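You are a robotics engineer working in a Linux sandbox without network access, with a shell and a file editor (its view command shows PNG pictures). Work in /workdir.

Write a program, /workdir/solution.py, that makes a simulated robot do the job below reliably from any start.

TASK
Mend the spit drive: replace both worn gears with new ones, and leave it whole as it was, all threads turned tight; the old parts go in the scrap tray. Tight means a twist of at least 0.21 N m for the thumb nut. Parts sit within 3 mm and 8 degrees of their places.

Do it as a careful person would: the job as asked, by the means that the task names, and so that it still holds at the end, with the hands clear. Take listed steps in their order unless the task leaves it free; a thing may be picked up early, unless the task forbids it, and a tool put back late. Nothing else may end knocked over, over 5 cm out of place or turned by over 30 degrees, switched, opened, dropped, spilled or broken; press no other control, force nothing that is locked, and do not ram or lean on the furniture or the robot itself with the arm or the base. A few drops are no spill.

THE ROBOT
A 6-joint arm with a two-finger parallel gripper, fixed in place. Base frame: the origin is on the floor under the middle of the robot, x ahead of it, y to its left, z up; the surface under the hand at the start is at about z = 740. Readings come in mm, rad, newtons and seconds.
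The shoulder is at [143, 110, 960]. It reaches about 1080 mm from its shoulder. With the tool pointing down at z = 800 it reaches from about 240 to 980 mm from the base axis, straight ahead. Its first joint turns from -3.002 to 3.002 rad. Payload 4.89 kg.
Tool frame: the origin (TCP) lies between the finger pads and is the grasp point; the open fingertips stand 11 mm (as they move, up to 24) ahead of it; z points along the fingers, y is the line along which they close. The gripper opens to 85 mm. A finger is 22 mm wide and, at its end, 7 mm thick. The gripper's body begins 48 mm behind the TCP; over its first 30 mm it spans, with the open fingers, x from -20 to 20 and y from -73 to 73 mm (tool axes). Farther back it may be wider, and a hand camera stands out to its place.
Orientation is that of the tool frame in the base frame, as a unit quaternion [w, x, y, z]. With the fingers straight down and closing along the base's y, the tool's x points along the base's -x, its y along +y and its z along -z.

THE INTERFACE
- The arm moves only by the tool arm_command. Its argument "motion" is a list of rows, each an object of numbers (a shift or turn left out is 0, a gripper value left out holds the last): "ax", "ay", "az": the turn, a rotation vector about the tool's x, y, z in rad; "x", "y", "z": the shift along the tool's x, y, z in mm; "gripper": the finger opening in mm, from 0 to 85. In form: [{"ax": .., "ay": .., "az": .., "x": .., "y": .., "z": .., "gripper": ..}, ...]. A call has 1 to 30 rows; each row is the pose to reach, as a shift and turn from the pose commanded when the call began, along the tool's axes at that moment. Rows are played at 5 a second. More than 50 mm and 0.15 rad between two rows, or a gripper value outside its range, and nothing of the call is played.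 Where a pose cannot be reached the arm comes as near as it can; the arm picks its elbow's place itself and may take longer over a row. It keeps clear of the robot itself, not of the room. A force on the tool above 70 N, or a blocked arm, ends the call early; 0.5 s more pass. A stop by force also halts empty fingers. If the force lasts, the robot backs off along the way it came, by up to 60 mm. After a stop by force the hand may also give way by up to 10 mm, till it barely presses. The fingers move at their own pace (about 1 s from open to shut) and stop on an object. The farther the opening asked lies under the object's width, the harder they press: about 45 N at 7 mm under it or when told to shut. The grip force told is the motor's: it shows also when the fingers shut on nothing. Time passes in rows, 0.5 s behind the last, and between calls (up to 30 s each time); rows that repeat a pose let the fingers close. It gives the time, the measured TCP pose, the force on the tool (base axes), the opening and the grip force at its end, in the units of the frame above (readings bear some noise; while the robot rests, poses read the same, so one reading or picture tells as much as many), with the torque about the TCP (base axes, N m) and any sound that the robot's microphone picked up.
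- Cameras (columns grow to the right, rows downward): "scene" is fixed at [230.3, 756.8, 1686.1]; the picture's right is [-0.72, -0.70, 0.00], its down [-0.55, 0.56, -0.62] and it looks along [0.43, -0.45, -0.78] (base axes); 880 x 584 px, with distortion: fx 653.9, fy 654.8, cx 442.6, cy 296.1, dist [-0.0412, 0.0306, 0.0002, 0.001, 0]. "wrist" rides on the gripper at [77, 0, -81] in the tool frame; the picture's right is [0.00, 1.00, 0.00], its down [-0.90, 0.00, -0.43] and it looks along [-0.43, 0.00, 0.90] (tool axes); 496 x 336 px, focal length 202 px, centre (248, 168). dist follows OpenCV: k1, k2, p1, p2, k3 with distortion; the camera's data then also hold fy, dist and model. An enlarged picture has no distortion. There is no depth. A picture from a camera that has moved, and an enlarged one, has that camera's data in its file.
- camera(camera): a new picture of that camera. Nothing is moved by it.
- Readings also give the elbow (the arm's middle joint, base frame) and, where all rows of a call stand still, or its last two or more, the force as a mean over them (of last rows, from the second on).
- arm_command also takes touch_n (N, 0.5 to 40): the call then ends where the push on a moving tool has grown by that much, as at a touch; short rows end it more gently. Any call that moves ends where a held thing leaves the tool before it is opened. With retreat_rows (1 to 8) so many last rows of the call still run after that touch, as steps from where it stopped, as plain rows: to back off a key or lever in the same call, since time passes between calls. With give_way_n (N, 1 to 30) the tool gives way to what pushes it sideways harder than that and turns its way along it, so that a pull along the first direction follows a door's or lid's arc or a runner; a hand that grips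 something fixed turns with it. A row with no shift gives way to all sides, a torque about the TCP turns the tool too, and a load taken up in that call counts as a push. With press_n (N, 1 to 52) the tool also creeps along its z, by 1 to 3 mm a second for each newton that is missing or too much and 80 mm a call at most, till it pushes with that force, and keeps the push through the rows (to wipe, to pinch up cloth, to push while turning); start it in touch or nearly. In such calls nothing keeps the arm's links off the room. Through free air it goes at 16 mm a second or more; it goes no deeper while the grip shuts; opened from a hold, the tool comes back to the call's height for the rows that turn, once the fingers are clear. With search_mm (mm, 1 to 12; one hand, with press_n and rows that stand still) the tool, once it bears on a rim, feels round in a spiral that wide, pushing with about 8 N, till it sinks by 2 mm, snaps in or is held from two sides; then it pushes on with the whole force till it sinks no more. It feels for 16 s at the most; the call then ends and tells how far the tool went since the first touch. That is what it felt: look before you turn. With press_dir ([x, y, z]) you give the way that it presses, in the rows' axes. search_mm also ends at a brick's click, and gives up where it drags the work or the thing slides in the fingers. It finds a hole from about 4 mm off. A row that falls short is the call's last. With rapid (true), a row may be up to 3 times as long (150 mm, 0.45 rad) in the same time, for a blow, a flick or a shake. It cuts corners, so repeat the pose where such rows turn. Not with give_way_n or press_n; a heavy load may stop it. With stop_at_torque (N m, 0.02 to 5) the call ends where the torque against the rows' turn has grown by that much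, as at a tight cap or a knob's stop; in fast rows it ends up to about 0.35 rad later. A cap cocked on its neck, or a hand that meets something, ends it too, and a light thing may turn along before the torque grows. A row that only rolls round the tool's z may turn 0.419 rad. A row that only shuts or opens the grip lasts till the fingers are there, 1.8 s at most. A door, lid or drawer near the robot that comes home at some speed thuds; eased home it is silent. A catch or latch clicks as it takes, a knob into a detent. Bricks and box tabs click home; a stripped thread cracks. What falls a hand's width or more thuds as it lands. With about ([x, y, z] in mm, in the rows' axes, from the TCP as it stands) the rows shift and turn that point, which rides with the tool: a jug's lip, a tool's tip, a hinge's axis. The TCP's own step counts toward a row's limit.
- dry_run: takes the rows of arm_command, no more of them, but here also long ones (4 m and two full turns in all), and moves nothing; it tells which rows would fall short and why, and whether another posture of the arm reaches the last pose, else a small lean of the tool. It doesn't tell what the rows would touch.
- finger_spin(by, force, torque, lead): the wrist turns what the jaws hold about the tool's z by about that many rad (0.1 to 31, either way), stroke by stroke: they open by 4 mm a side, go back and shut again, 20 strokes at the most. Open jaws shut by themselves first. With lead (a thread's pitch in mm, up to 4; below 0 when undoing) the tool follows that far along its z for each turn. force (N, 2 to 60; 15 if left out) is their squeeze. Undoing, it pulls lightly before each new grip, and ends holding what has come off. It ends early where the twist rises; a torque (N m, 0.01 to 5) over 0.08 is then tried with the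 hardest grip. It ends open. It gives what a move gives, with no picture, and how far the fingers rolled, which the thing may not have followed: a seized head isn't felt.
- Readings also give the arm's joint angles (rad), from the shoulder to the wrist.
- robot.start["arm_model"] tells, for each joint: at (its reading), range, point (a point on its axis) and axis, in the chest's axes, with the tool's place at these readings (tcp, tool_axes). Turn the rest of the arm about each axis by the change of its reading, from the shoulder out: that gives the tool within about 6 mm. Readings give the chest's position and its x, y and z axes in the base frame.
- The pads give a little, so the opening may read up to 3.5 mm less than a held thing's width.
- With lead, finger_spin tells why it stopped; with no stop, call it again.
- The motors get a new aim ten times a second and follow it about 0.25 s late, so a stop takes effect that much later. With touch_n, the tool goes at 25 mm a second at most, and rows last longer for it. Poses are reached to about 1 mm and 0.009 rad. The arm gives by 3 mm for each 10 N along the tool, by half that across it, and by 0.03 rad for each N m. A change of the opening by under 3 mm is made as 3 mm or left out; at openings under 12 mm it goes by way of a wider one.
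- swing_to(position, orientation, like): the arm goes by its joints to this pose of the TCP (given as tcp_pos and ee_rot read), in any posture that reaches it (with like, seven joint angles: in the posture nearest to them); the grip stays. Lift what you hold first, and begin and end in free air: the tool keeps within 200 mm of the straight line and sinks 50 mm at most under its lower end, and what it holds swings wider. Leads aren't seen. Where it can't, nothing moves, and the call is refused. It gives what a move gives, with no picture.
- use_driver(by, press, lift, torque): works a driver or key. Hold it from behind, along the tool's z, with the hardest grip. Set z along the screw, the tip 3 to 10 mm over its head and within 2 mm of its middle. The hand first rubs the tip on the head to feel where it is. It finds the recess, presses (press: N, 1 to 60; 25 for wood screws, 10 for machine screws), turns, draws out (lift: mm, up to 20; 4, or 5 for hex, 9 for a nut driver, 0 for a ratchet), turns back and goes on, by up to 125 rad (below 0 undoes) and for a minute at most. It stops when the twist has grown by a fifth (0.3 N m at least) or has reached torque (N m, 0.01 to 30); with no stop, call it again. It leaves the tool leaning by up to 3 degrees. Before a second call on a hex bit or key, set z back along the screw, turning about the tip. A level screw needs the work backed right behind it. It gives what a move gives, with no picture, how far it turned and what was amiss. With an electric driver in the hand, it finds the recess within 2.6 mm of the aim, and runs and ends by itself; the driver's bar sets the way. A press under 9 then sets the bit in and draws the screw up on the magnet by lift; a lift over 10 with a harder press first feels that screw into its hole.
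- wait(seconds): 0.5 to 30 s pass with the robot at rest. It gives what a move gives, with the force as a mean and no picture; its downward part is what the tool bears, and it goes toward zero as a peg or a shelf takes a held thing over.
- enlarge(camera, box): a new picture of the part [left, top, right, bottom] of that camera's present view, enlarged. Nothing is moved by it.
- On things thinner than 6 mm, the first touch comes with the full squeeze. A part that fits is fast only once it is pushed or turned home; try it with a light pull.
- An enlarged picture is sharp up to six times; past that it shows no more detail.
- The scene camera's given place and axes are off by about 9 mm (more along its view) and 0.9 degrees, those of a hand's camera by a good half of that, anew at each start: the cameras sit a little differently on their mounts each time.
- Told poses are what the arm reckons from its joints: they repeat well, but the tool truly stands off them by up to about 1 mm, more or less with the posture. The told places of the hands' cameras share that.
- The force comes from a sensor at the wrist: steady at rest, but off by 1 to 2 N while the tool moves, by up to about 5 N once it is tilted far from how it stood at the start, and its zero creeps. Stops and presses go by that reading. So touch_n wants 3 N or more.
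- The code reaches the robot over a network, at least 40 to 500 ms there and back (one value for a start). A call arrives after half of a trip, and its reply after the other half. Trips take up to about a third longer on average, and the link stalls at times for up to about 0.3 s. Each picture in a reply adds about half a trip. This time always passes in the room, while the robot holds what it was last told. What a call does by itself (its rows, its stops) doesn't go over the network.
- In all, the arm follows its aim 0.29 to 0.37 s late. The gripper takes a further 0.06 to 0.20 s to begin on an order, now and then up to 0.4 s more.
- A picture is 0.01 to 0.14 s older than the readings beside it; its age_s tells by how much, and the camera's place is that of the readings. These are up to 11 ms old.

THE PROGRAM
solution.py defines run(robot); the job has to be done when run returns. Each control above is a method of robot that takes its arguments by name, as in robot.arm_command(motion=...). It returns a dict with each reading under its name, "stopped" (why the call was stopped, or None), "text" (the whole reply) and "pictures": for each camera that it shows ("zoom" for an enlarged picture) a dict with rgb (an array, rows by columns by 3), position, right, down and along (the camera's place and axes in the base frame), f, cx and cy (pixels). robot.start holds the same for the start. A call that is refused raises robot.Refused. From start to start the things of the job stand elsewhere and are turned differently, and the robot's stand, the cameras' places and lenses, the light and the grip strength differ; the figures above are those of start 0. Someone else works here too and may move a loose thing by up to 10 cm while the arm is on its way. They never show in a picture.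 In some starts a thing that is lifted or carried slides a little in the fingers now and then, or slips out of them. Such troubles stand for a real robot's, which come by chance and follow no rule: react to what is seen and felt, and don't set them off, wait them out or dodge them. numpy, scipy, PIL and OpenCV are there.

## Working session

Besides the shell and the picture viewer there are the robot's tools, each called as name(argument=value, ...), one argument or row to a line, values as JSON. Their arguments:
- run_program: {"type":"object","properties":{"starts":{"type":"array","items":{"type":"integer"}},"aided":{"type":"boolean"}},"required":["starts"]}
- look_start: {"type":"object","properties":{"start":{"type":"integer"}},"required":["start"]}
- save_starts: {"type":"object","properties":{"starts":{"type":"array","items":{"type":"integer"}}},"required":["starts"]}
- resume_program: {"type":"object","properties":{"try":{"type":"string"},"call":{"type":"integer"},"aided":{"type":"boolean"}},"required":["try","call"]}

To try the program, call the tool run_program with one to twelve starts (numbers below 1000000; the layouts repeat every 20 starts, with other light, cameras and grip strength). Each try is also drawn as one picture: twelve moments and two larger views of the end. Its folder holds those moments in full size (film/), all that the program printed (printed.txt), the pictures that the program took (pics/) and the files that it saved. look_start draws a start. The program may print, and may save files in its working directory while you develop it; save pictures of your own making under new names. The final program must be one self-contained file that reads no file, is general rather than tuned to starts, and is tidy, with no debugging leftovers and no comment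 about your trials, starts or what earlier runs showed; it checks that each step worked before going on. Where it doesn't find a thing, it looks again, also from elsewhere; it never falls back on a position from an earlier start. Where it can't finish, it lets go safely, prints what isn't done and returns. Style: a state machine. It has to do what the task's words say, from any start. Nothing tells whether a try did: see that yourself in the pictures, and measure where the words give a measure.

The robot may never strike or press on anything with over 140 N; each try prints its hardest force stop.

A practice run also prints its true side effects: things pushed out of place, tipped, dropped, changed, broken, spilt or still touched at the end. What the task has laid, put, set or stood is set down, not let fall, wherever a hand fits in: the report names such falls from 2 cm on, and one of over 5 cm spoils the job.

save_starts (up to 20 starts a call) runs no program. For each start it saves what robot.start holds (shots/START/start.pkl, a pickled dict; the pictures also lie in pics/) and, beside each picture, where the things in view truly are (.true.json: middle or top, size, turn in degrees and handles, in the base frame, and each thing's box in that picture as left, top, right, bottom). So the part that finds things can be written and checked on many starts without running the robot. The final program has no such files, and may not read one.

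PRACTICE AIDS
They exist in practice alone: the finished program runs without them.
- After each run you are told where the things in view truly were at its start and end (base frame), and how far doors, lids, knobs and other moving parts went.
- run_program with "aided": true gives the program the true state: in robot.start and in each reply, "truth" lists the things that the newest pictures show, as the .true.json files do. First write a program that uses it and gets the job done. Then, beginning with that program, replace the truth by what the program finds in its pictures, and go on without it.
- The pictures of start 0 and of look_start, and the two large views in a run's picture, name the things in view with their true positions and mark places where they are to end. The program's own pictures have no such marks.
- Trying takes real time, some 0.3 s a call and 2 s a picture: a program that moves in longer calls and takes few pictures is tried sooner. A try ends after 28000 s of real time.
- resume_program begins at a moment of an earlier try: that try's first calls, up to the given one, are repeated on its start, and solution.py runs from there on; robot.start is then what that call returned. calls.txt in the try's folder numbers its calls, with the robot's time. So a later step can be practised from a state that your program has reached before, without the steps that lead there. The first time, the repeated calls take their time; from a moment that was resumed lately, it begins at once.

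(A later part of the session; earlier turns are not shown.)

View /workdir/check030.png

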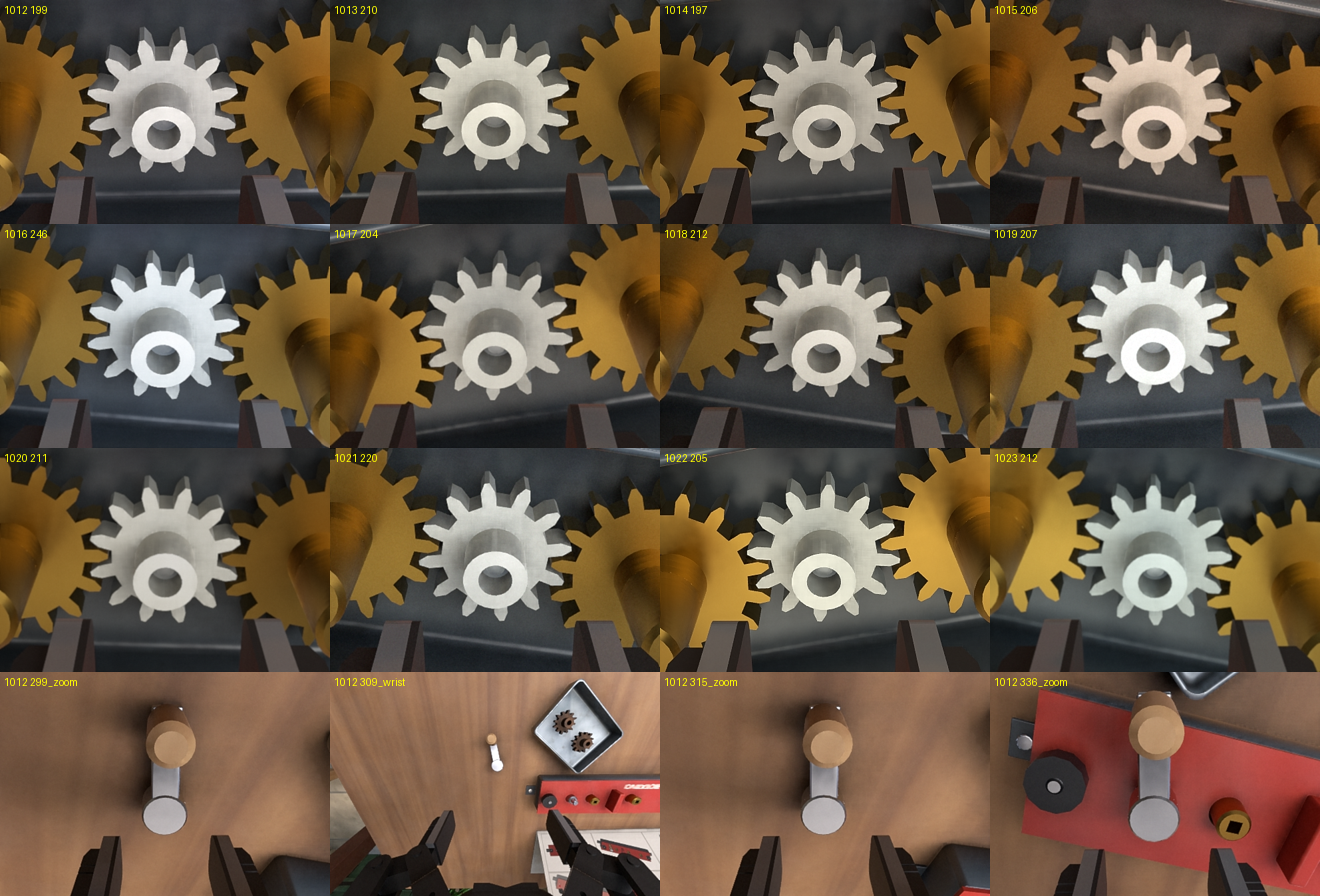

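run_program(
  starts=[20464,31785,47206,58327,69448,70569,81690,92711,103832,214953,325074,436195],
)

```text
start 20464: the program ran to its end; ended at 766 s after 308 calls; force stops 0; side effects: none; picture: runs/032_start20464/film.png
truly, at the start (base frame, mm): spit gear middle [635.0, 605.0, 770.0], turned -90.0 degrees; spit gear middle [635.0, 521.0, 770.0], turned -90.0 degrees; spit gear middle [635.0, 437.0, 770.0], turned -90.0 degrees; idler gear middle [714.0, 647.0, 752.0], turned -125.0 degrees; idler gear middle [467.0, 602.0, 752.0], turned -171.0 degrees; crank gear middle [634.0, 395.0, 773.0], turned -75.0 degrees; drive cover middle [635.0, 500.0, 787.0], turned -90.0 degrees; thumb nut middle [635.0, 654.0, 785.0], turned -90.0 degrees; thumb nut middle [635.0, 346.0, 785.0], turned -90.0 degrees; hand crank middle [611.0, 389.0, 814.0], turned -75.0 degrees; scrap tray top [600.0, 195.0, 744.0], turned -90.0 degrees; scrap tray middle [600.0, 195.0, 755.0], turned -90.0 degrees
truly, at the end (base frame, mm): spit gear middle [635.0, 605.0, 770.0], turned -90.0 degrees; spit gear middle [635.0, 521.0, 770.0], turned -90.0 degrees; spit gear middle [635.0, 437.0, 770.0], turned -90.0 degrees; crank gear middle [635.0, 395.0, 773.0], turned -78.0 degrees; drive cover middle [636.0, 500.0, 787.0], turned -90.0 degrees; thumb nut middle [635.0, 654.0, 785.0], turned -154.0 degrees; thumb nut middle [635.0, 346.0, 785.0], turned -140.0 degrees; hand crank middle [612.0, 389.0, 814.0], turned -77.0 degrees; worn gear middle [601.0, 222.0, 756.0], turned -68.0 degrees; worn gear middle [601.0, 168.0, 756.0], turned -68.0 degrees; scrap tray top [600.0, 195.0, 744.0], turned -90.0 degrees; scrap tray middle [600.0, 195.0,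 755.0], turned -90.0 degrees
Setback while trying to push the crank home: the held part slipped out
The spit drive is mended.

start 31785: the program ran to its end; ended at 750 s after 292 calls; force stops 0; side effects: none; picture: runs/032_start31785/film.png
truly, at the start (base frame, mm): spit gear middle [685.0, 355.0, 770.0], turned -90.0 degrees; spit gear middle [685.0, 271.0, 770.0], turned -90.0 degrees; spit gear middle [685.0, 187.0, 770.0], turned -90.0 degrees; idler gear middle [740.0, 449.0, 752.0], turned 102.0 degrees; idler gear middle [762.0, 298.0, 752.0], turned -170.0 degrees; crank gear middle [684.0, 145.0, 773.0], turned -75.0 degrees; drive cover middle [685.0, 250.0, 787.0], turned -90.0 degrees; thumb nut middle [685.0, 404.0, 785.0], turned -90.0 degrees; thumb nut middle [685.0, 96.0, 785.0], turned -90.0 degrees; hand crank middle [661.0, 139.0, 814.0], turned -75.0 degrees; scrap tray top [650.0, -55.0, 744.0], turned -90.0 degrees
truly, at the end (base frame, mm): spit gear middle [685.0, 355.0, 770.0], turned -90.0 degrees; spit gear middle [685.0, 271.0, 770.0], turned -90.0 degrees; spit gear middle [685.0, 187.0, 770.0], turned -90.0 degrees; crank gear middle [685.0, 145.0, 773.0], turned -78.0 degrees; drive cover middle [686.0, 250.0, 787.0], turned -90.0 degrees; thumb nut middle [685.0, 404.0, 785.0], turned -109.0 degrees; thumb nut middle [685.0, 96.0, 785.0], turned -139.0 degrees; hand crank middle [662.0, 138.0, 814.0], turned -72.0 degrees; worn gear middle [651.0, -28.0, 756.0], turned -68.0 degrees; worn gear middle [650.0, -82.0, 756.0], turned -67.0 degrees; scrap tray top [650.0, -55.0, 744.0], turned -90.0 degrees; scrap tray middle [650.0, -55.0, 755.0], turned -90.0 degrees
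The spit drive is mended.

start 47206: the program ran to its end; ended at 814 s after 283 calls; force stops 0; side effects: none; picture: runs/032_start47206/film.png
truly, at the start (base frame, mm): spit gear middle [877.0, -162.0, 770.0], turned -135.0 degrees; spit gear middle [818.0, -222.0, 770.0], turned -135.0 degrees; spit gear middle [758.0, -281.0, 770.0], turned -135.0 degrees; idler gear middle [804.0, -51.0, 752.0], turned 32.0 degrees; idler gear middle [913.0, 40.0, 752.0], turned -109.0 degrees; crank gear middle [728.0, -310.0, 773.0], turned -120.0 degrees; drive cover middle [803.0, -237.0, 787.0], turned -135.0 degrees; thumb nut middle [912.0, -128.0, 785.0], turned -135.0 degrees; thumb nut middle [694.0, -345.0, 785.0], turned -135.0 degrees; hand crank middle [707.0, -299.0, 814.0], turned -120.0 degrees; scrap tray top [562.0, -428.0, 744.0], turned -135.0 degrees; scrap tray middle [562.0, -428.0, 755.0], turned -135.0 degrees
truly, at the end (base frame, mm): spit gear middle [877.0, -162.0, 770.0], turned -135.0 degrees; spit gear middle [818.0, -222.0, 770.0], turned -135.0 degrees; spit gear middle [758.0, -281.0, 770.0], turned -135.0 degrees; crank gear middle [728.0, -310.0, 773.0], turned -123.0 degrees; drive cover middle [803.0, -237.0, 787.0], turned -135.0 degrees; thumb nut middle [912.0, -128.0, 785.0], turned 170.0 degrees; thumb nut middle [694.0, -345.0, 785.0], turned 177.0 degrees; hand crank middle [707.0, -299.0, 814.0], turned -119.0 degrees; worn gear middle [582.0, -409.0, 756.0], turned -113.0 degrees; worn gear middle [544.0, -447.0, 756.0], turned -112.0 degrees; scrap tray top [562.0, -428.0, 744.0], turned -135.0 degrees; scrap tray middle [562.0, -428.0, 755.0], turned -135.0 degrees; leaflet middle [1015.0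, -283.0, 873.0], turned -128.0 degrees
The spit drive is mended.

start 58327: the program ran to its end; ended at 734 s after 308 calls; force stops 0; side effects: none; picture: runs/032_start58327/film.png
truly, at the start (base frame, mm): spit gear middle [685.0, 505.0, 770.0], turned -90.0 degrees; spit gear middle [685.0, 421.0, 770.0], turned -90.0 degrees; spit gear middle [685.0, 337.0, 770.0], turned -90.0 degrees; idler gear middle [550.0, 610.0, 752.0], turned 26.0 degrees; idler gear middle [727.0, 669.0, 752.0], turned -80.0 degrees; crank gear middle [684.0, 295.0, 773.0], turned -75.0 degrees; drive cover middle [685.0, 400.0, 787.0], turned -90.0 degrees; thumb nut middle [685.0, 554.0, 785.0], turned -90.0 degrees; thumb nut middle [685.0, 246.0, 785.0], turned -90.0 degrees; hand crank middle [661.0, 289.0, 814.0], turned -75.0 degrees; scrap tray top [650.0, 95.0, 744.0], turned -90.0 degrees; scrap tray middle [650.0, 95.0, 755.0], turned -90.0 degrees
truly, at the end (base frame, mm): spit gear middle [685.0, 505.0, 770.0], turned -90.0 degrees; spit gear middle [685.0, 421.0, 770.0], turned -90.0 degrees; spit gear middle [685.0, 337.0, 770.0], turned -90.0 degrees; crank gear middle [684.0, 295.0, 773.0], turned -78.0 degrees; drive cover middle [685.0, 400.0, 787.0], turned -90.0 degrees; thumb nut middle [685.0, 554.0, 785.0], turned -144.0 degrees; thumb nut middle [685.0, 246.0, 785.0], turned -139.0 degrees; hand crank middle [661.0, 289.0, 814.0], turned -76.0 degrees; worn gear middle [650.0, 123.0, 756.0], turned -68.0 degrees; worn gear middle [650.0, 68.0, 756.0], turned -67.0 degrees; scrap tray top [650.0, 95.0, 744.0], turned -90.0 degrees; scrap tray middle [650.0, 95.0, 755.0], turned -90.0 degrees
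Setback while trying to fit the new gears: the held part slipped out
The spit drive is mended.

start 69448: the program ran to its end; ended at 717 s after 298 calls; force stops 0; side effects: none; picture: runs/032_start69448/film.png
truly, at the start (base frame, mm): spit gear middle [685.0, 305.0, 770.0], turned -90.0 degrees; spit gear middle [685.0, 221.0, 770.0], turned -90.0 degrees; spit gear middle [685.0, 137.0, 770.0], turned -90.0 degrees; idler gear middle [678.0, 472.0, 752.0], turned -128.0 degrees; idler gear middle [529.0, 456.0, 752.0], turned -25.0 degrees; crank gear middle [684.0, 95.0, 773.0], turned -75.0 degrees; drive cover middle [685.0, 200.0, 787.0], turned -90.0 degrees; thumb nut middle [685.0, 354.0, 785.0], turned -90.0 degrees; thumb nut middle [685.0, 46.0, 785.0], turned -90.0 degrees; hand crank middle [661.0, 89.0, 814.0], turned -75.0 degrees; scrap tray top [650.0, -105.0, 744.0], turned -90.0 degrees; scrap tray middle [650.0, -105.0, 755.0], turned -90.0 degrees
truly, at the end (base frame, mm): spit gear middle [685.0, 305.0, 770.0], turned -90.0 degrees; spit gear middle [685.0, 221.0, 770.0], turned -90.0 degrees; spit gear middle [685.0, 137.0, 770.0], turned -90.0 degrees; crank gear middle [685.0, 95.0, 773.0], turned -77.0 degrees; drive cover middle [685.0, 200.0, 787.0], turned -90.0 degrees; thumb nut middle [685.0, 354.0, 785.0], turned -142.0 degrees; thumb nut middle [685.0, 46.0, 785.0], turned -150.0 degrees; hand crank middle [662.0, 89.0, 814.0], turned -75.0 degrees; worn gear middle [651.0, -78.0, 756.0], turned -68.0 degrees; worn gear middle [650.0, -132.0, 756.0], turned -68.0 degrees; scrap tray top [650.0, -105.0, 744.0], turned -90.0 degrees; scrap tray middle [650.0, -105.0, 755.0], turned -90.0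 degrees
Setback while trying to fit the new gears: the held part slipped out
The spit drive is mended.

start 70569: the program ran to its end; ended at 714 s after 281 calls; force stops 0; side effects: none; picture: runs/032_start70569/film.png
truly, at the start (base frame, mm): spit gear middle [685.0, 455.0, 770.0], turned -90.0 degrees; spit gear middle [685.0, 371.0, 770.0], turned -90.0 degrees; spit gear middle [685.0, 287.0, 770.0], turned -90.0 degrees; idler gear middle [606.0, 564.0, 752.0], turned -27.0 degrees; idler gear middle [432.0, 356.0, 752.0], turned 3.0 degrees; crank gear middle [684.0, 245.0, 773.0], turned -75.0 degrees; drive cover middle [685.0, 350.0, 787.0], turned -90.0 degrees; thumb nut middle [685.0, 504.0, 785.0], turned -90.0 degrees; thumb nut middle [685.0, 196.0, 785.0], turned -90.0 degrees; hand crank middle [661.0, 239.0, 814.0], turned -75.0 degrees; scrap tray top [650.0, 45.0, 744.0], turned -90.0 degrees; scrap tray middle [650.0, 45.0, 755.0], turned -90.0 degrees
truly, at the end (base frame, mm): spit gear middle [685.0, 455.0, 770.0], turned -90.0 degrees; spit gear middle [685.0, 371.0, 770.0], turned -90.0 degrees; spit gear middle [685.0, 287.0, 770.0], turned -89.0 degrees; crank gear middle [685.0, 245.0, 773.0], turned -78.0 degrees; drive cover middle [686.0, 350.0, 787.0], turned -90.0 degrees; thumb nut middle [685.0, 504.0, 785.0], turned -150.0 degrees; thumb nut middle [685.0, 196.0, 785.0], turned -144.0 degrees; hand crank middle [662.0, 239.0, 814.0], turned -75.0 degrees; worn gear middle [650.0, 72.0, 756.0], turned -67.0 degrees; worn gear middle [650.0, 18.0, 756.0], turned -67.0 degrees; scrap tray top [650.0, 45.0, 744.0], turned -90.0 degrees; scrap tray middle [650.0, 45.0, 755.0], turned -90.0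 degrees
The spit drive is mended.

start 81690: the program ran to its end; ended at 670 s after 280 calls; force stops 0; side effects: none; picture: runs/032_start81690/film.png
truly, at the start (base frame, mm): spit gear middle [685.0, 455.0, 770.0], turned -90.0 degrees; spit gear middle [685.0, 371.0, 770.0], turned -90.0 degrees; spit gear middle [685.0, 287.0, 770.0], turned -90.0 degrees; idler gear middle [554.0, 465.0, 752.0], turned 109.0 degrees; idler gear middle [613.0, 607.0, 752.0], turned 157.0 degrees; crank gear middle [684.0, 245.0, 773.0], turned -75.0 degrees; drive cover middle [685.0, 350.0, 787.0], turned -90.0 degrees; thumb nut middle [685.0, 504.0, 785.0], turned -90.0 degrees; thumb nut middle [685.0, 196.0, 785.0], turned -90.0 degrees; hand crank middle [661.0, 239.0, 814.0], turned -75.0 degrees; scrap tray top [650.0, 45.0, 744.0], turned -90.0 degrees
truly, at the end (base frame, mm): spit gear middle [685.0, 455.0, 770.0], turned -90.0 degrees; spit gear middle [685.0, 371.0, 770.0], turned -90.0 degrees; spit gear middle [685.0, 287.0, 770.0], turned -89.0 degrees; crank gear middle [685.0, 245.0, 773.0], turned -76.0 degrees; drive cover middle [686.0, 350.0, 787.0], turned -90.0 degrees; thumb nut middle [685.0, 504.0, 785.0], turned -141.0 degrees; thumb nut middle [685.0, 196.0, 785.0], turned -138.0 degrees; hand crank middle [663.0, 238.0, 814.0], turned -74.0 degrees; worn gear middle [651.0, 73.0, 756.0], turned -68.0 degrees; worn gear middle [651.0, 18.0, 756.0], turned -68.0 degrees; scrap tray top [650.0, 45.0, 744.0], turned -90.0 degrees; scrap tray middle [650.0, 45.0, 755.0], turned -90.0 degrees
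The spit drive is mended.

start 92711: the program ran to its end; ended at 680 s after 280 calls; force stops 0; side effects: none; picture: runs/032_start92711/film.png
truly, at the start (base frame, mm): spit gear middle [635.0, 405.0, 770.0], turned -90.0 degrees; spit gear middle [635.0, 321.0, 770.0], turned -90.0 degrees; spit gear middle [635.0, 237.0, 770.0], turned -90.0 degrees; idler gear middle [506.0, 199.0, 752.0], turned 72.0 degrees; idler gear middle [623.0, 579.0, 752.0], turned -57.0 degrees; crank gear middle [634.0, 195.0, 773.0], turned -75.0 degrees; drive cover middle [635.0, 300.0, 787.0], turned -90.0 degrees; thumb nut middle [635.0, 454.0, 785.0], turned -90.0 degrees; thumb nut middle [635.0, 146.0, 785.0], turned -90.0 degrees; hand crank middle [611.0, 189.0, 814.0], turned -75.0 degrees; scrap tray top [589.0, 66.0, 744.0], turned 155.0 degrees; scrap tray middle [589.0, 66.0, 755.0], turned 155.0 degrees
truly, at the end (base frame, mm): spit gear middle [635.0, 405.0, 770.0], turned -90.0 degrees; spit gear middle [635.0, 321.0, 770.0], turned -90.0 degrees; spit gear middle [635.0, 237.0, 770.0], turned -89.0 degrees; crank gear middle [634.0, 195.0, 773.0], turned -79.0 degrees; drive cover middle [635.0, 300.0, 787.0], turned -90.0 degrees; thumb nut middle [635.0, 454.0, 785.0], turned -152.0 degrees; thumb nut middle [635.0, 146.0, 785.0], turned -166.0 degrees; hand crank middle [611.0, 188.0, 814.0], turned -74.0 degrees; worn gear middle [565.0, 78.0, 756.0], turned -68.0 degrees; worn gear middle [614.0, 56.0, 756.0], turned -68.0 degrees; scrap tray top [589.0, 66.0, 744.0], turned 155.0 degrees; scrap tray middle [589.0, 66.0, 755.0], turned 155.0 degrees; leaflet middle [855.0, 275.0, 873.0], turned -102.0 degrees
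The spit drive is mended.

start 103832: the program ran to its end; ended at 779 s after 290 calls; force stops 0; side effects: none; picture: runs/032_start103832/film.png
truly, at the start (base frame, mm): spit gear middle [735.0, 455.0, 770.0], turned -90.0 degrees; spit gear middle [735.0, 371.0, 770.0], turned -90.0 degrees; spit gear middle [735.0, 287.0, 770.0], turned -90.0 degrees; idler gear middle [463.0, 641.0, 752.0], turned 76.0 degrees; idler gear middle [637.0, 607.0, 752.0], turned -66.0 degrees; crank gear middle [734.0, 245.0, 773.0], turned -75.0 degrees; drive cover middle [735.0, 350.0, 787.0], turned -90.0 degrees; thumb nut middle [735.0, 504.0, 785.0], turned -90.0 degrees; thumb nut middle [735.0, 196.0, 785.0], turned -90.0 degrees; hand crank middle [711.0, 239.0, 814.0], turned -75.0 degrees; scrap tray top [607.0, 234.0, 744.0], turned -129.0 degrees
truly, at the end (base frame, mm): spit gear middle [735.0, 455.0, 770.0], turned -90.0 degrees; spit gear middle [735.0, 371.0, 770.0], turned -90.0 degrees; spit gear middle [735.0, 287.0, 770.0], turned -90.0 degrees; crank gear middle [734.0, 245.0, 773.0], turned -78.0 degrees; drive cover middle [736.0, 350.0, 787.0], turned -90.0 degrees; thumb nut middle [735.0, 504.0, 785.0], turned -143.0 degrees; thumb nut middle [735.0, 196.0, 785.0], turned -151.0 degrees; hand crank middle [711.0, 238.0, 814.0], turned -75.0 degrees; worn gear middle [626.0, 255.0, 756.0], turned -67.0 degrees; worn gear middle [591.0, 213.0, 756.0], turned -67.0 degrees; scrap tray top [607.0, 234.0, 744.0], turned -129.0 degrees; scrap tray middle [607.0, 234.0, 755.0], turned -129.0 degrees
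Setback while trying to lift the cover: the held part slipped out
The spit drive is mended.

start 214953: the program ran to its end; ended at 806 s after 317 calls; force stops 0; side effects: none; picture: runs/032_start214953/film.png
truly, at the start (base frame, mm): spit gear middle [635.0, 505.0, 770.0], turned -90.0 degrees; spit gear middle [635.0, 421.0, 770.0], turned -90.0 degrees; spit gear middle [635.0, 337.0, 770.0], turned -90.0 degrees; idler gear middle [619.0, 811.0, 752.0], turned -146.0 degrees; idler gear middle [574.0, 676.0, 752.0], turned -142.0 degrees; crank gear middle [634.0, 295.0, 773.0], turned -75.0 degrees; drive cover middle [635.0, 400.0, 787.0], turned -90.0 degrees; thumb nut middle [635.0, 554.0, 785.0], turned -90.0 degrees; thumb nut middle [635.0, 246.0, 785.0], turned -90.0 degrees; hand crank middle [611.0, 289.0, 814.0], turned -75.0 degrees; scrap tray top [600.0, 95.0, 744.0], turned -90.0 degrees
truly, at the end (base frame, mm): spit gear middle [635.0, 505.0, 770.0], turned -90.0 degrees; spit gear middle [635.0, 421.0, 770.0], turned -90.0 degrees; spit gear middle [635.0, 337.0, 770.0], turned -89.0 degrees; crank gear middle [635.0, 295.0, 773.0], turned -77.0 degrees; drive cover middle [636.0, 400.0, 787.0], turned -90.0 degrees; thumb nut middle [635.0, 554.0, 785.0], turned -141.0 degrees; thumb nut middle [635.0, 246.0, 785.0], turned -140.0 degrees; hand crank middle [612.0, 290.0, 814.0], turned -77.0 degrees; worn gear middle [601.0, 122.0, 756.0], turned -68.0 degrees; worn gear middle [600.0, 69.0, 756.0], turned -67.0 degrees; scrap tray top [600.0, 95.0, 744.0], turned -90.0 degrees; scrap tray middle [600.0, 95.0, 755.0], turned -90.0 degrees
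The spit drive is mended.

start 325074: the program ran to its end; ended at 882 s after 309 calls; force stops 0; side effects: none; picture: runs/032_start325074/film.png
truly, at the start (base frame, mm): spit gear middle [635.0, 355.0, 770.0], turned -90.0 degrees; spit gear middle [635.0, 271.0, 770.0], turned -90.0 degrees; spit gear middle [635.0, 187.0, 770.0], turned -90.0 degrees; idler gear middle [749.0, 436.0, 752.0], turned -68.0 degrees; idler gear middle [561.0, 682.0, 752.0], turned 21.0 degrees; crank gear middle [634.0, 145.0, 773.0], turned -75.0 degrees; drive cover middle [635.0, 250.0, 787.0], turned -90.0 degrees; thumb nut middle [635.0, 404.0, 785.0], turned -90.0 degrees; thumb nut middle [635.0, 96.0, 785.0], turned -90.0 degrees; hand crank middle [611.0, 139.0, 814.0], turned -75.0 degrees; scrap tray top [600.0, -55.0, 744.0], turned -90.0 degrees
truly, at the end (base frame, mm): spit gear middle [635.0, 355.0, 770.0], turned -90.0 degrees; spit gear middle [635.0, 271.0, 770.0], turned -90.0 degrees; spit gear middle [635.0, 187.0, 770.0], turned -90.0 degrees; drive cover middle [635.0, 251.0, 787.0], turned -90.0 degrees; thumb nut middle [635.0, 404.0, 785.0], turned -114.0 degrees; thumb nut middle [635.0, 96.0, 785.0], turned -137.0 degrees; hand crank middle [611.0, 138.0, 814.0], turned -73.0 degrees; worn gear middle [601.0, -28.0, 756.0], turned -67.0 degrees; worn gear middle [600.0, -82.0, 756.0], turned -68.0 degrees; scrap tray top [600.0, -55.0, 744.0], turned -90.0 degrees; scrap tray middle [600.0, -55.0, 755.0], turned -90.0 degrees
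The spit drive is mended.

start 436195: the program ran to its end; ended at 678 s after 280 calls; force stops 0; side effects: none; picture: runs/032_start436195/film.png
truly, at the start (base frame, mm): spit gear middle [635.0, 355.0, 770.0], turned -90.0 degrees; spit gear middle [635.0, 271.0, 770.0], turned -90.0 degrees; spit gear middle [635.0, 187.0, 770.0], turned -90.0 degrees; idler gear middle [724.0, 570.0, 752.0], turned -176.0 degrees; idler gear middle [488.0, 365.0, 752.0], turned -109.0 degrees; crank gear middle [634.0, 145.0, 773.0], turned -75.0 degrees; drive cover middle [635.0, 250.0, 787.0], turned -90.0 degrees; thumb nut middle [635.0, 404.0, 785.0], turned -90.0 degrees; thumb nut middle [635.0, 96.0, 785.0], turned -90.0 degrees; hand crank middle [611.0, 139.0, 814.0], turned -75.0 degrees; scrap tray top [600.0, -55.0, 744.0], turned -90.0 degrees; scrap tray middle [600.0, -55.0, 755.0], turned -90.0 degrees
truly, at the end (base frame, mm): spit gear middle [635.0, 355.0, 770.0], turned -90.0 degrees; spit gear middle [635.0, 271.0, 770.0], turned -90.0 degrees; spit gear middle [635.0, 187.0, 770.0], turned -90.0 degrees; crank gear middle [635.0, 145.0, 773.0], turned -78.0 degrees; drive cover middle [636.0, 250.0, 787.0], turned -90.0 degrees; thumb nut middle [635.0, 404.0, 785.0], turned -123.0 degrees; thumb nut middle [635.0, 96.0, 785.0], turned -143.0 degrees; hand crank middle [612.0, 138.0, 814.0], turned -73.0 degrees; worn gear middle [600.0, -28.0, 756.0], turned -67.0 degrees; worn gear middle [601.0, -82.0, 756.0], turned -68.0 degrees; scrap tray top [600.0, -55.0, 744.0], turned -90.0 degrees; scrap tray middle [600.0, -55.0, 755.0], turned -90.0 degrees
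The spit drive is mended.
```

```bash
cd /workdir; cmp solution.py final_030.py && cmp solution.py runs/032_start20464/solution.py && echo "solution.py is the tried file"; python3 - <<'E'
import glob,numpy as np
from PIL import Image,ImageDraw
tiles=[]
for d in sorted(glob.glob('runs/032_start*')):
    best=None
    for f in sorted(glob.glob(d+'/pics/*_zoom.png')):
        a=np.asarray(Image.open(f).convert('RGB')).astype(float)+4
        hue=np.log(a[...,0]*a[...,2]/a[...,1]**2); w=np.log(a[...,0]/a[...,2])
        if ((hue<-0.25)&(w>0.4)).mean()>0.03 and (hue>0.4).mean()<0.15: best=f
    t=Image.new('RGB',(480,170))
    t.paste(Image.open(best).convert('RGB').resize((200,170)),(0,0))
    t.paste(Image.open(d+'/film.png').convert('RGB').crop((665,720,1255,1000)).resize((280,170)),(200,0))
    ImageDraw.Draw(t).text((4,4),d[14:],fill=(255,255,0)); tiles.append(t)
M=Image.new('RGB',(1440,680))
for i,t in enumerate(tiles): M.paste(t,(i%3*480,i//3*170))
M.save('check032.png')
E
grep -n "#" solution.py | grep -i "start [0-9]\|run [0-9]\|trial\|debug\|todo"
```

```text
solution.py is the tried file
```

View /workdir/check032.png

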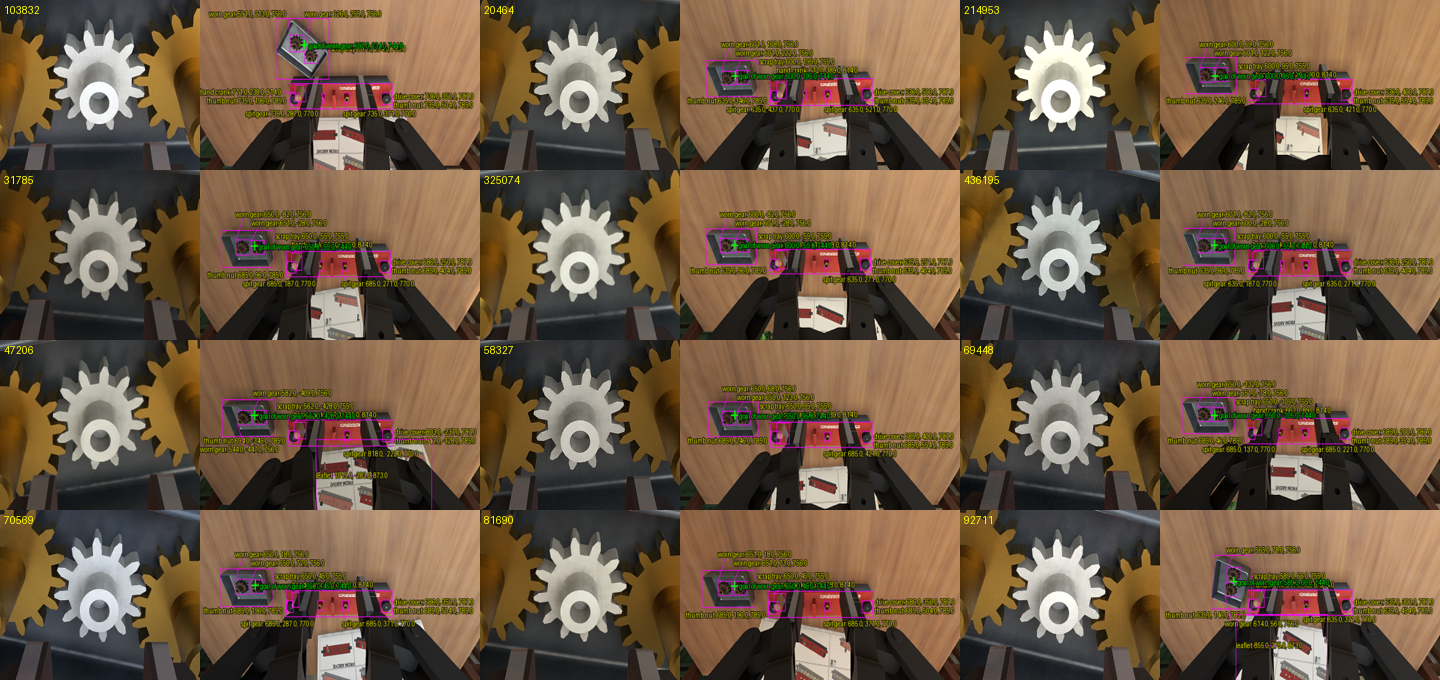

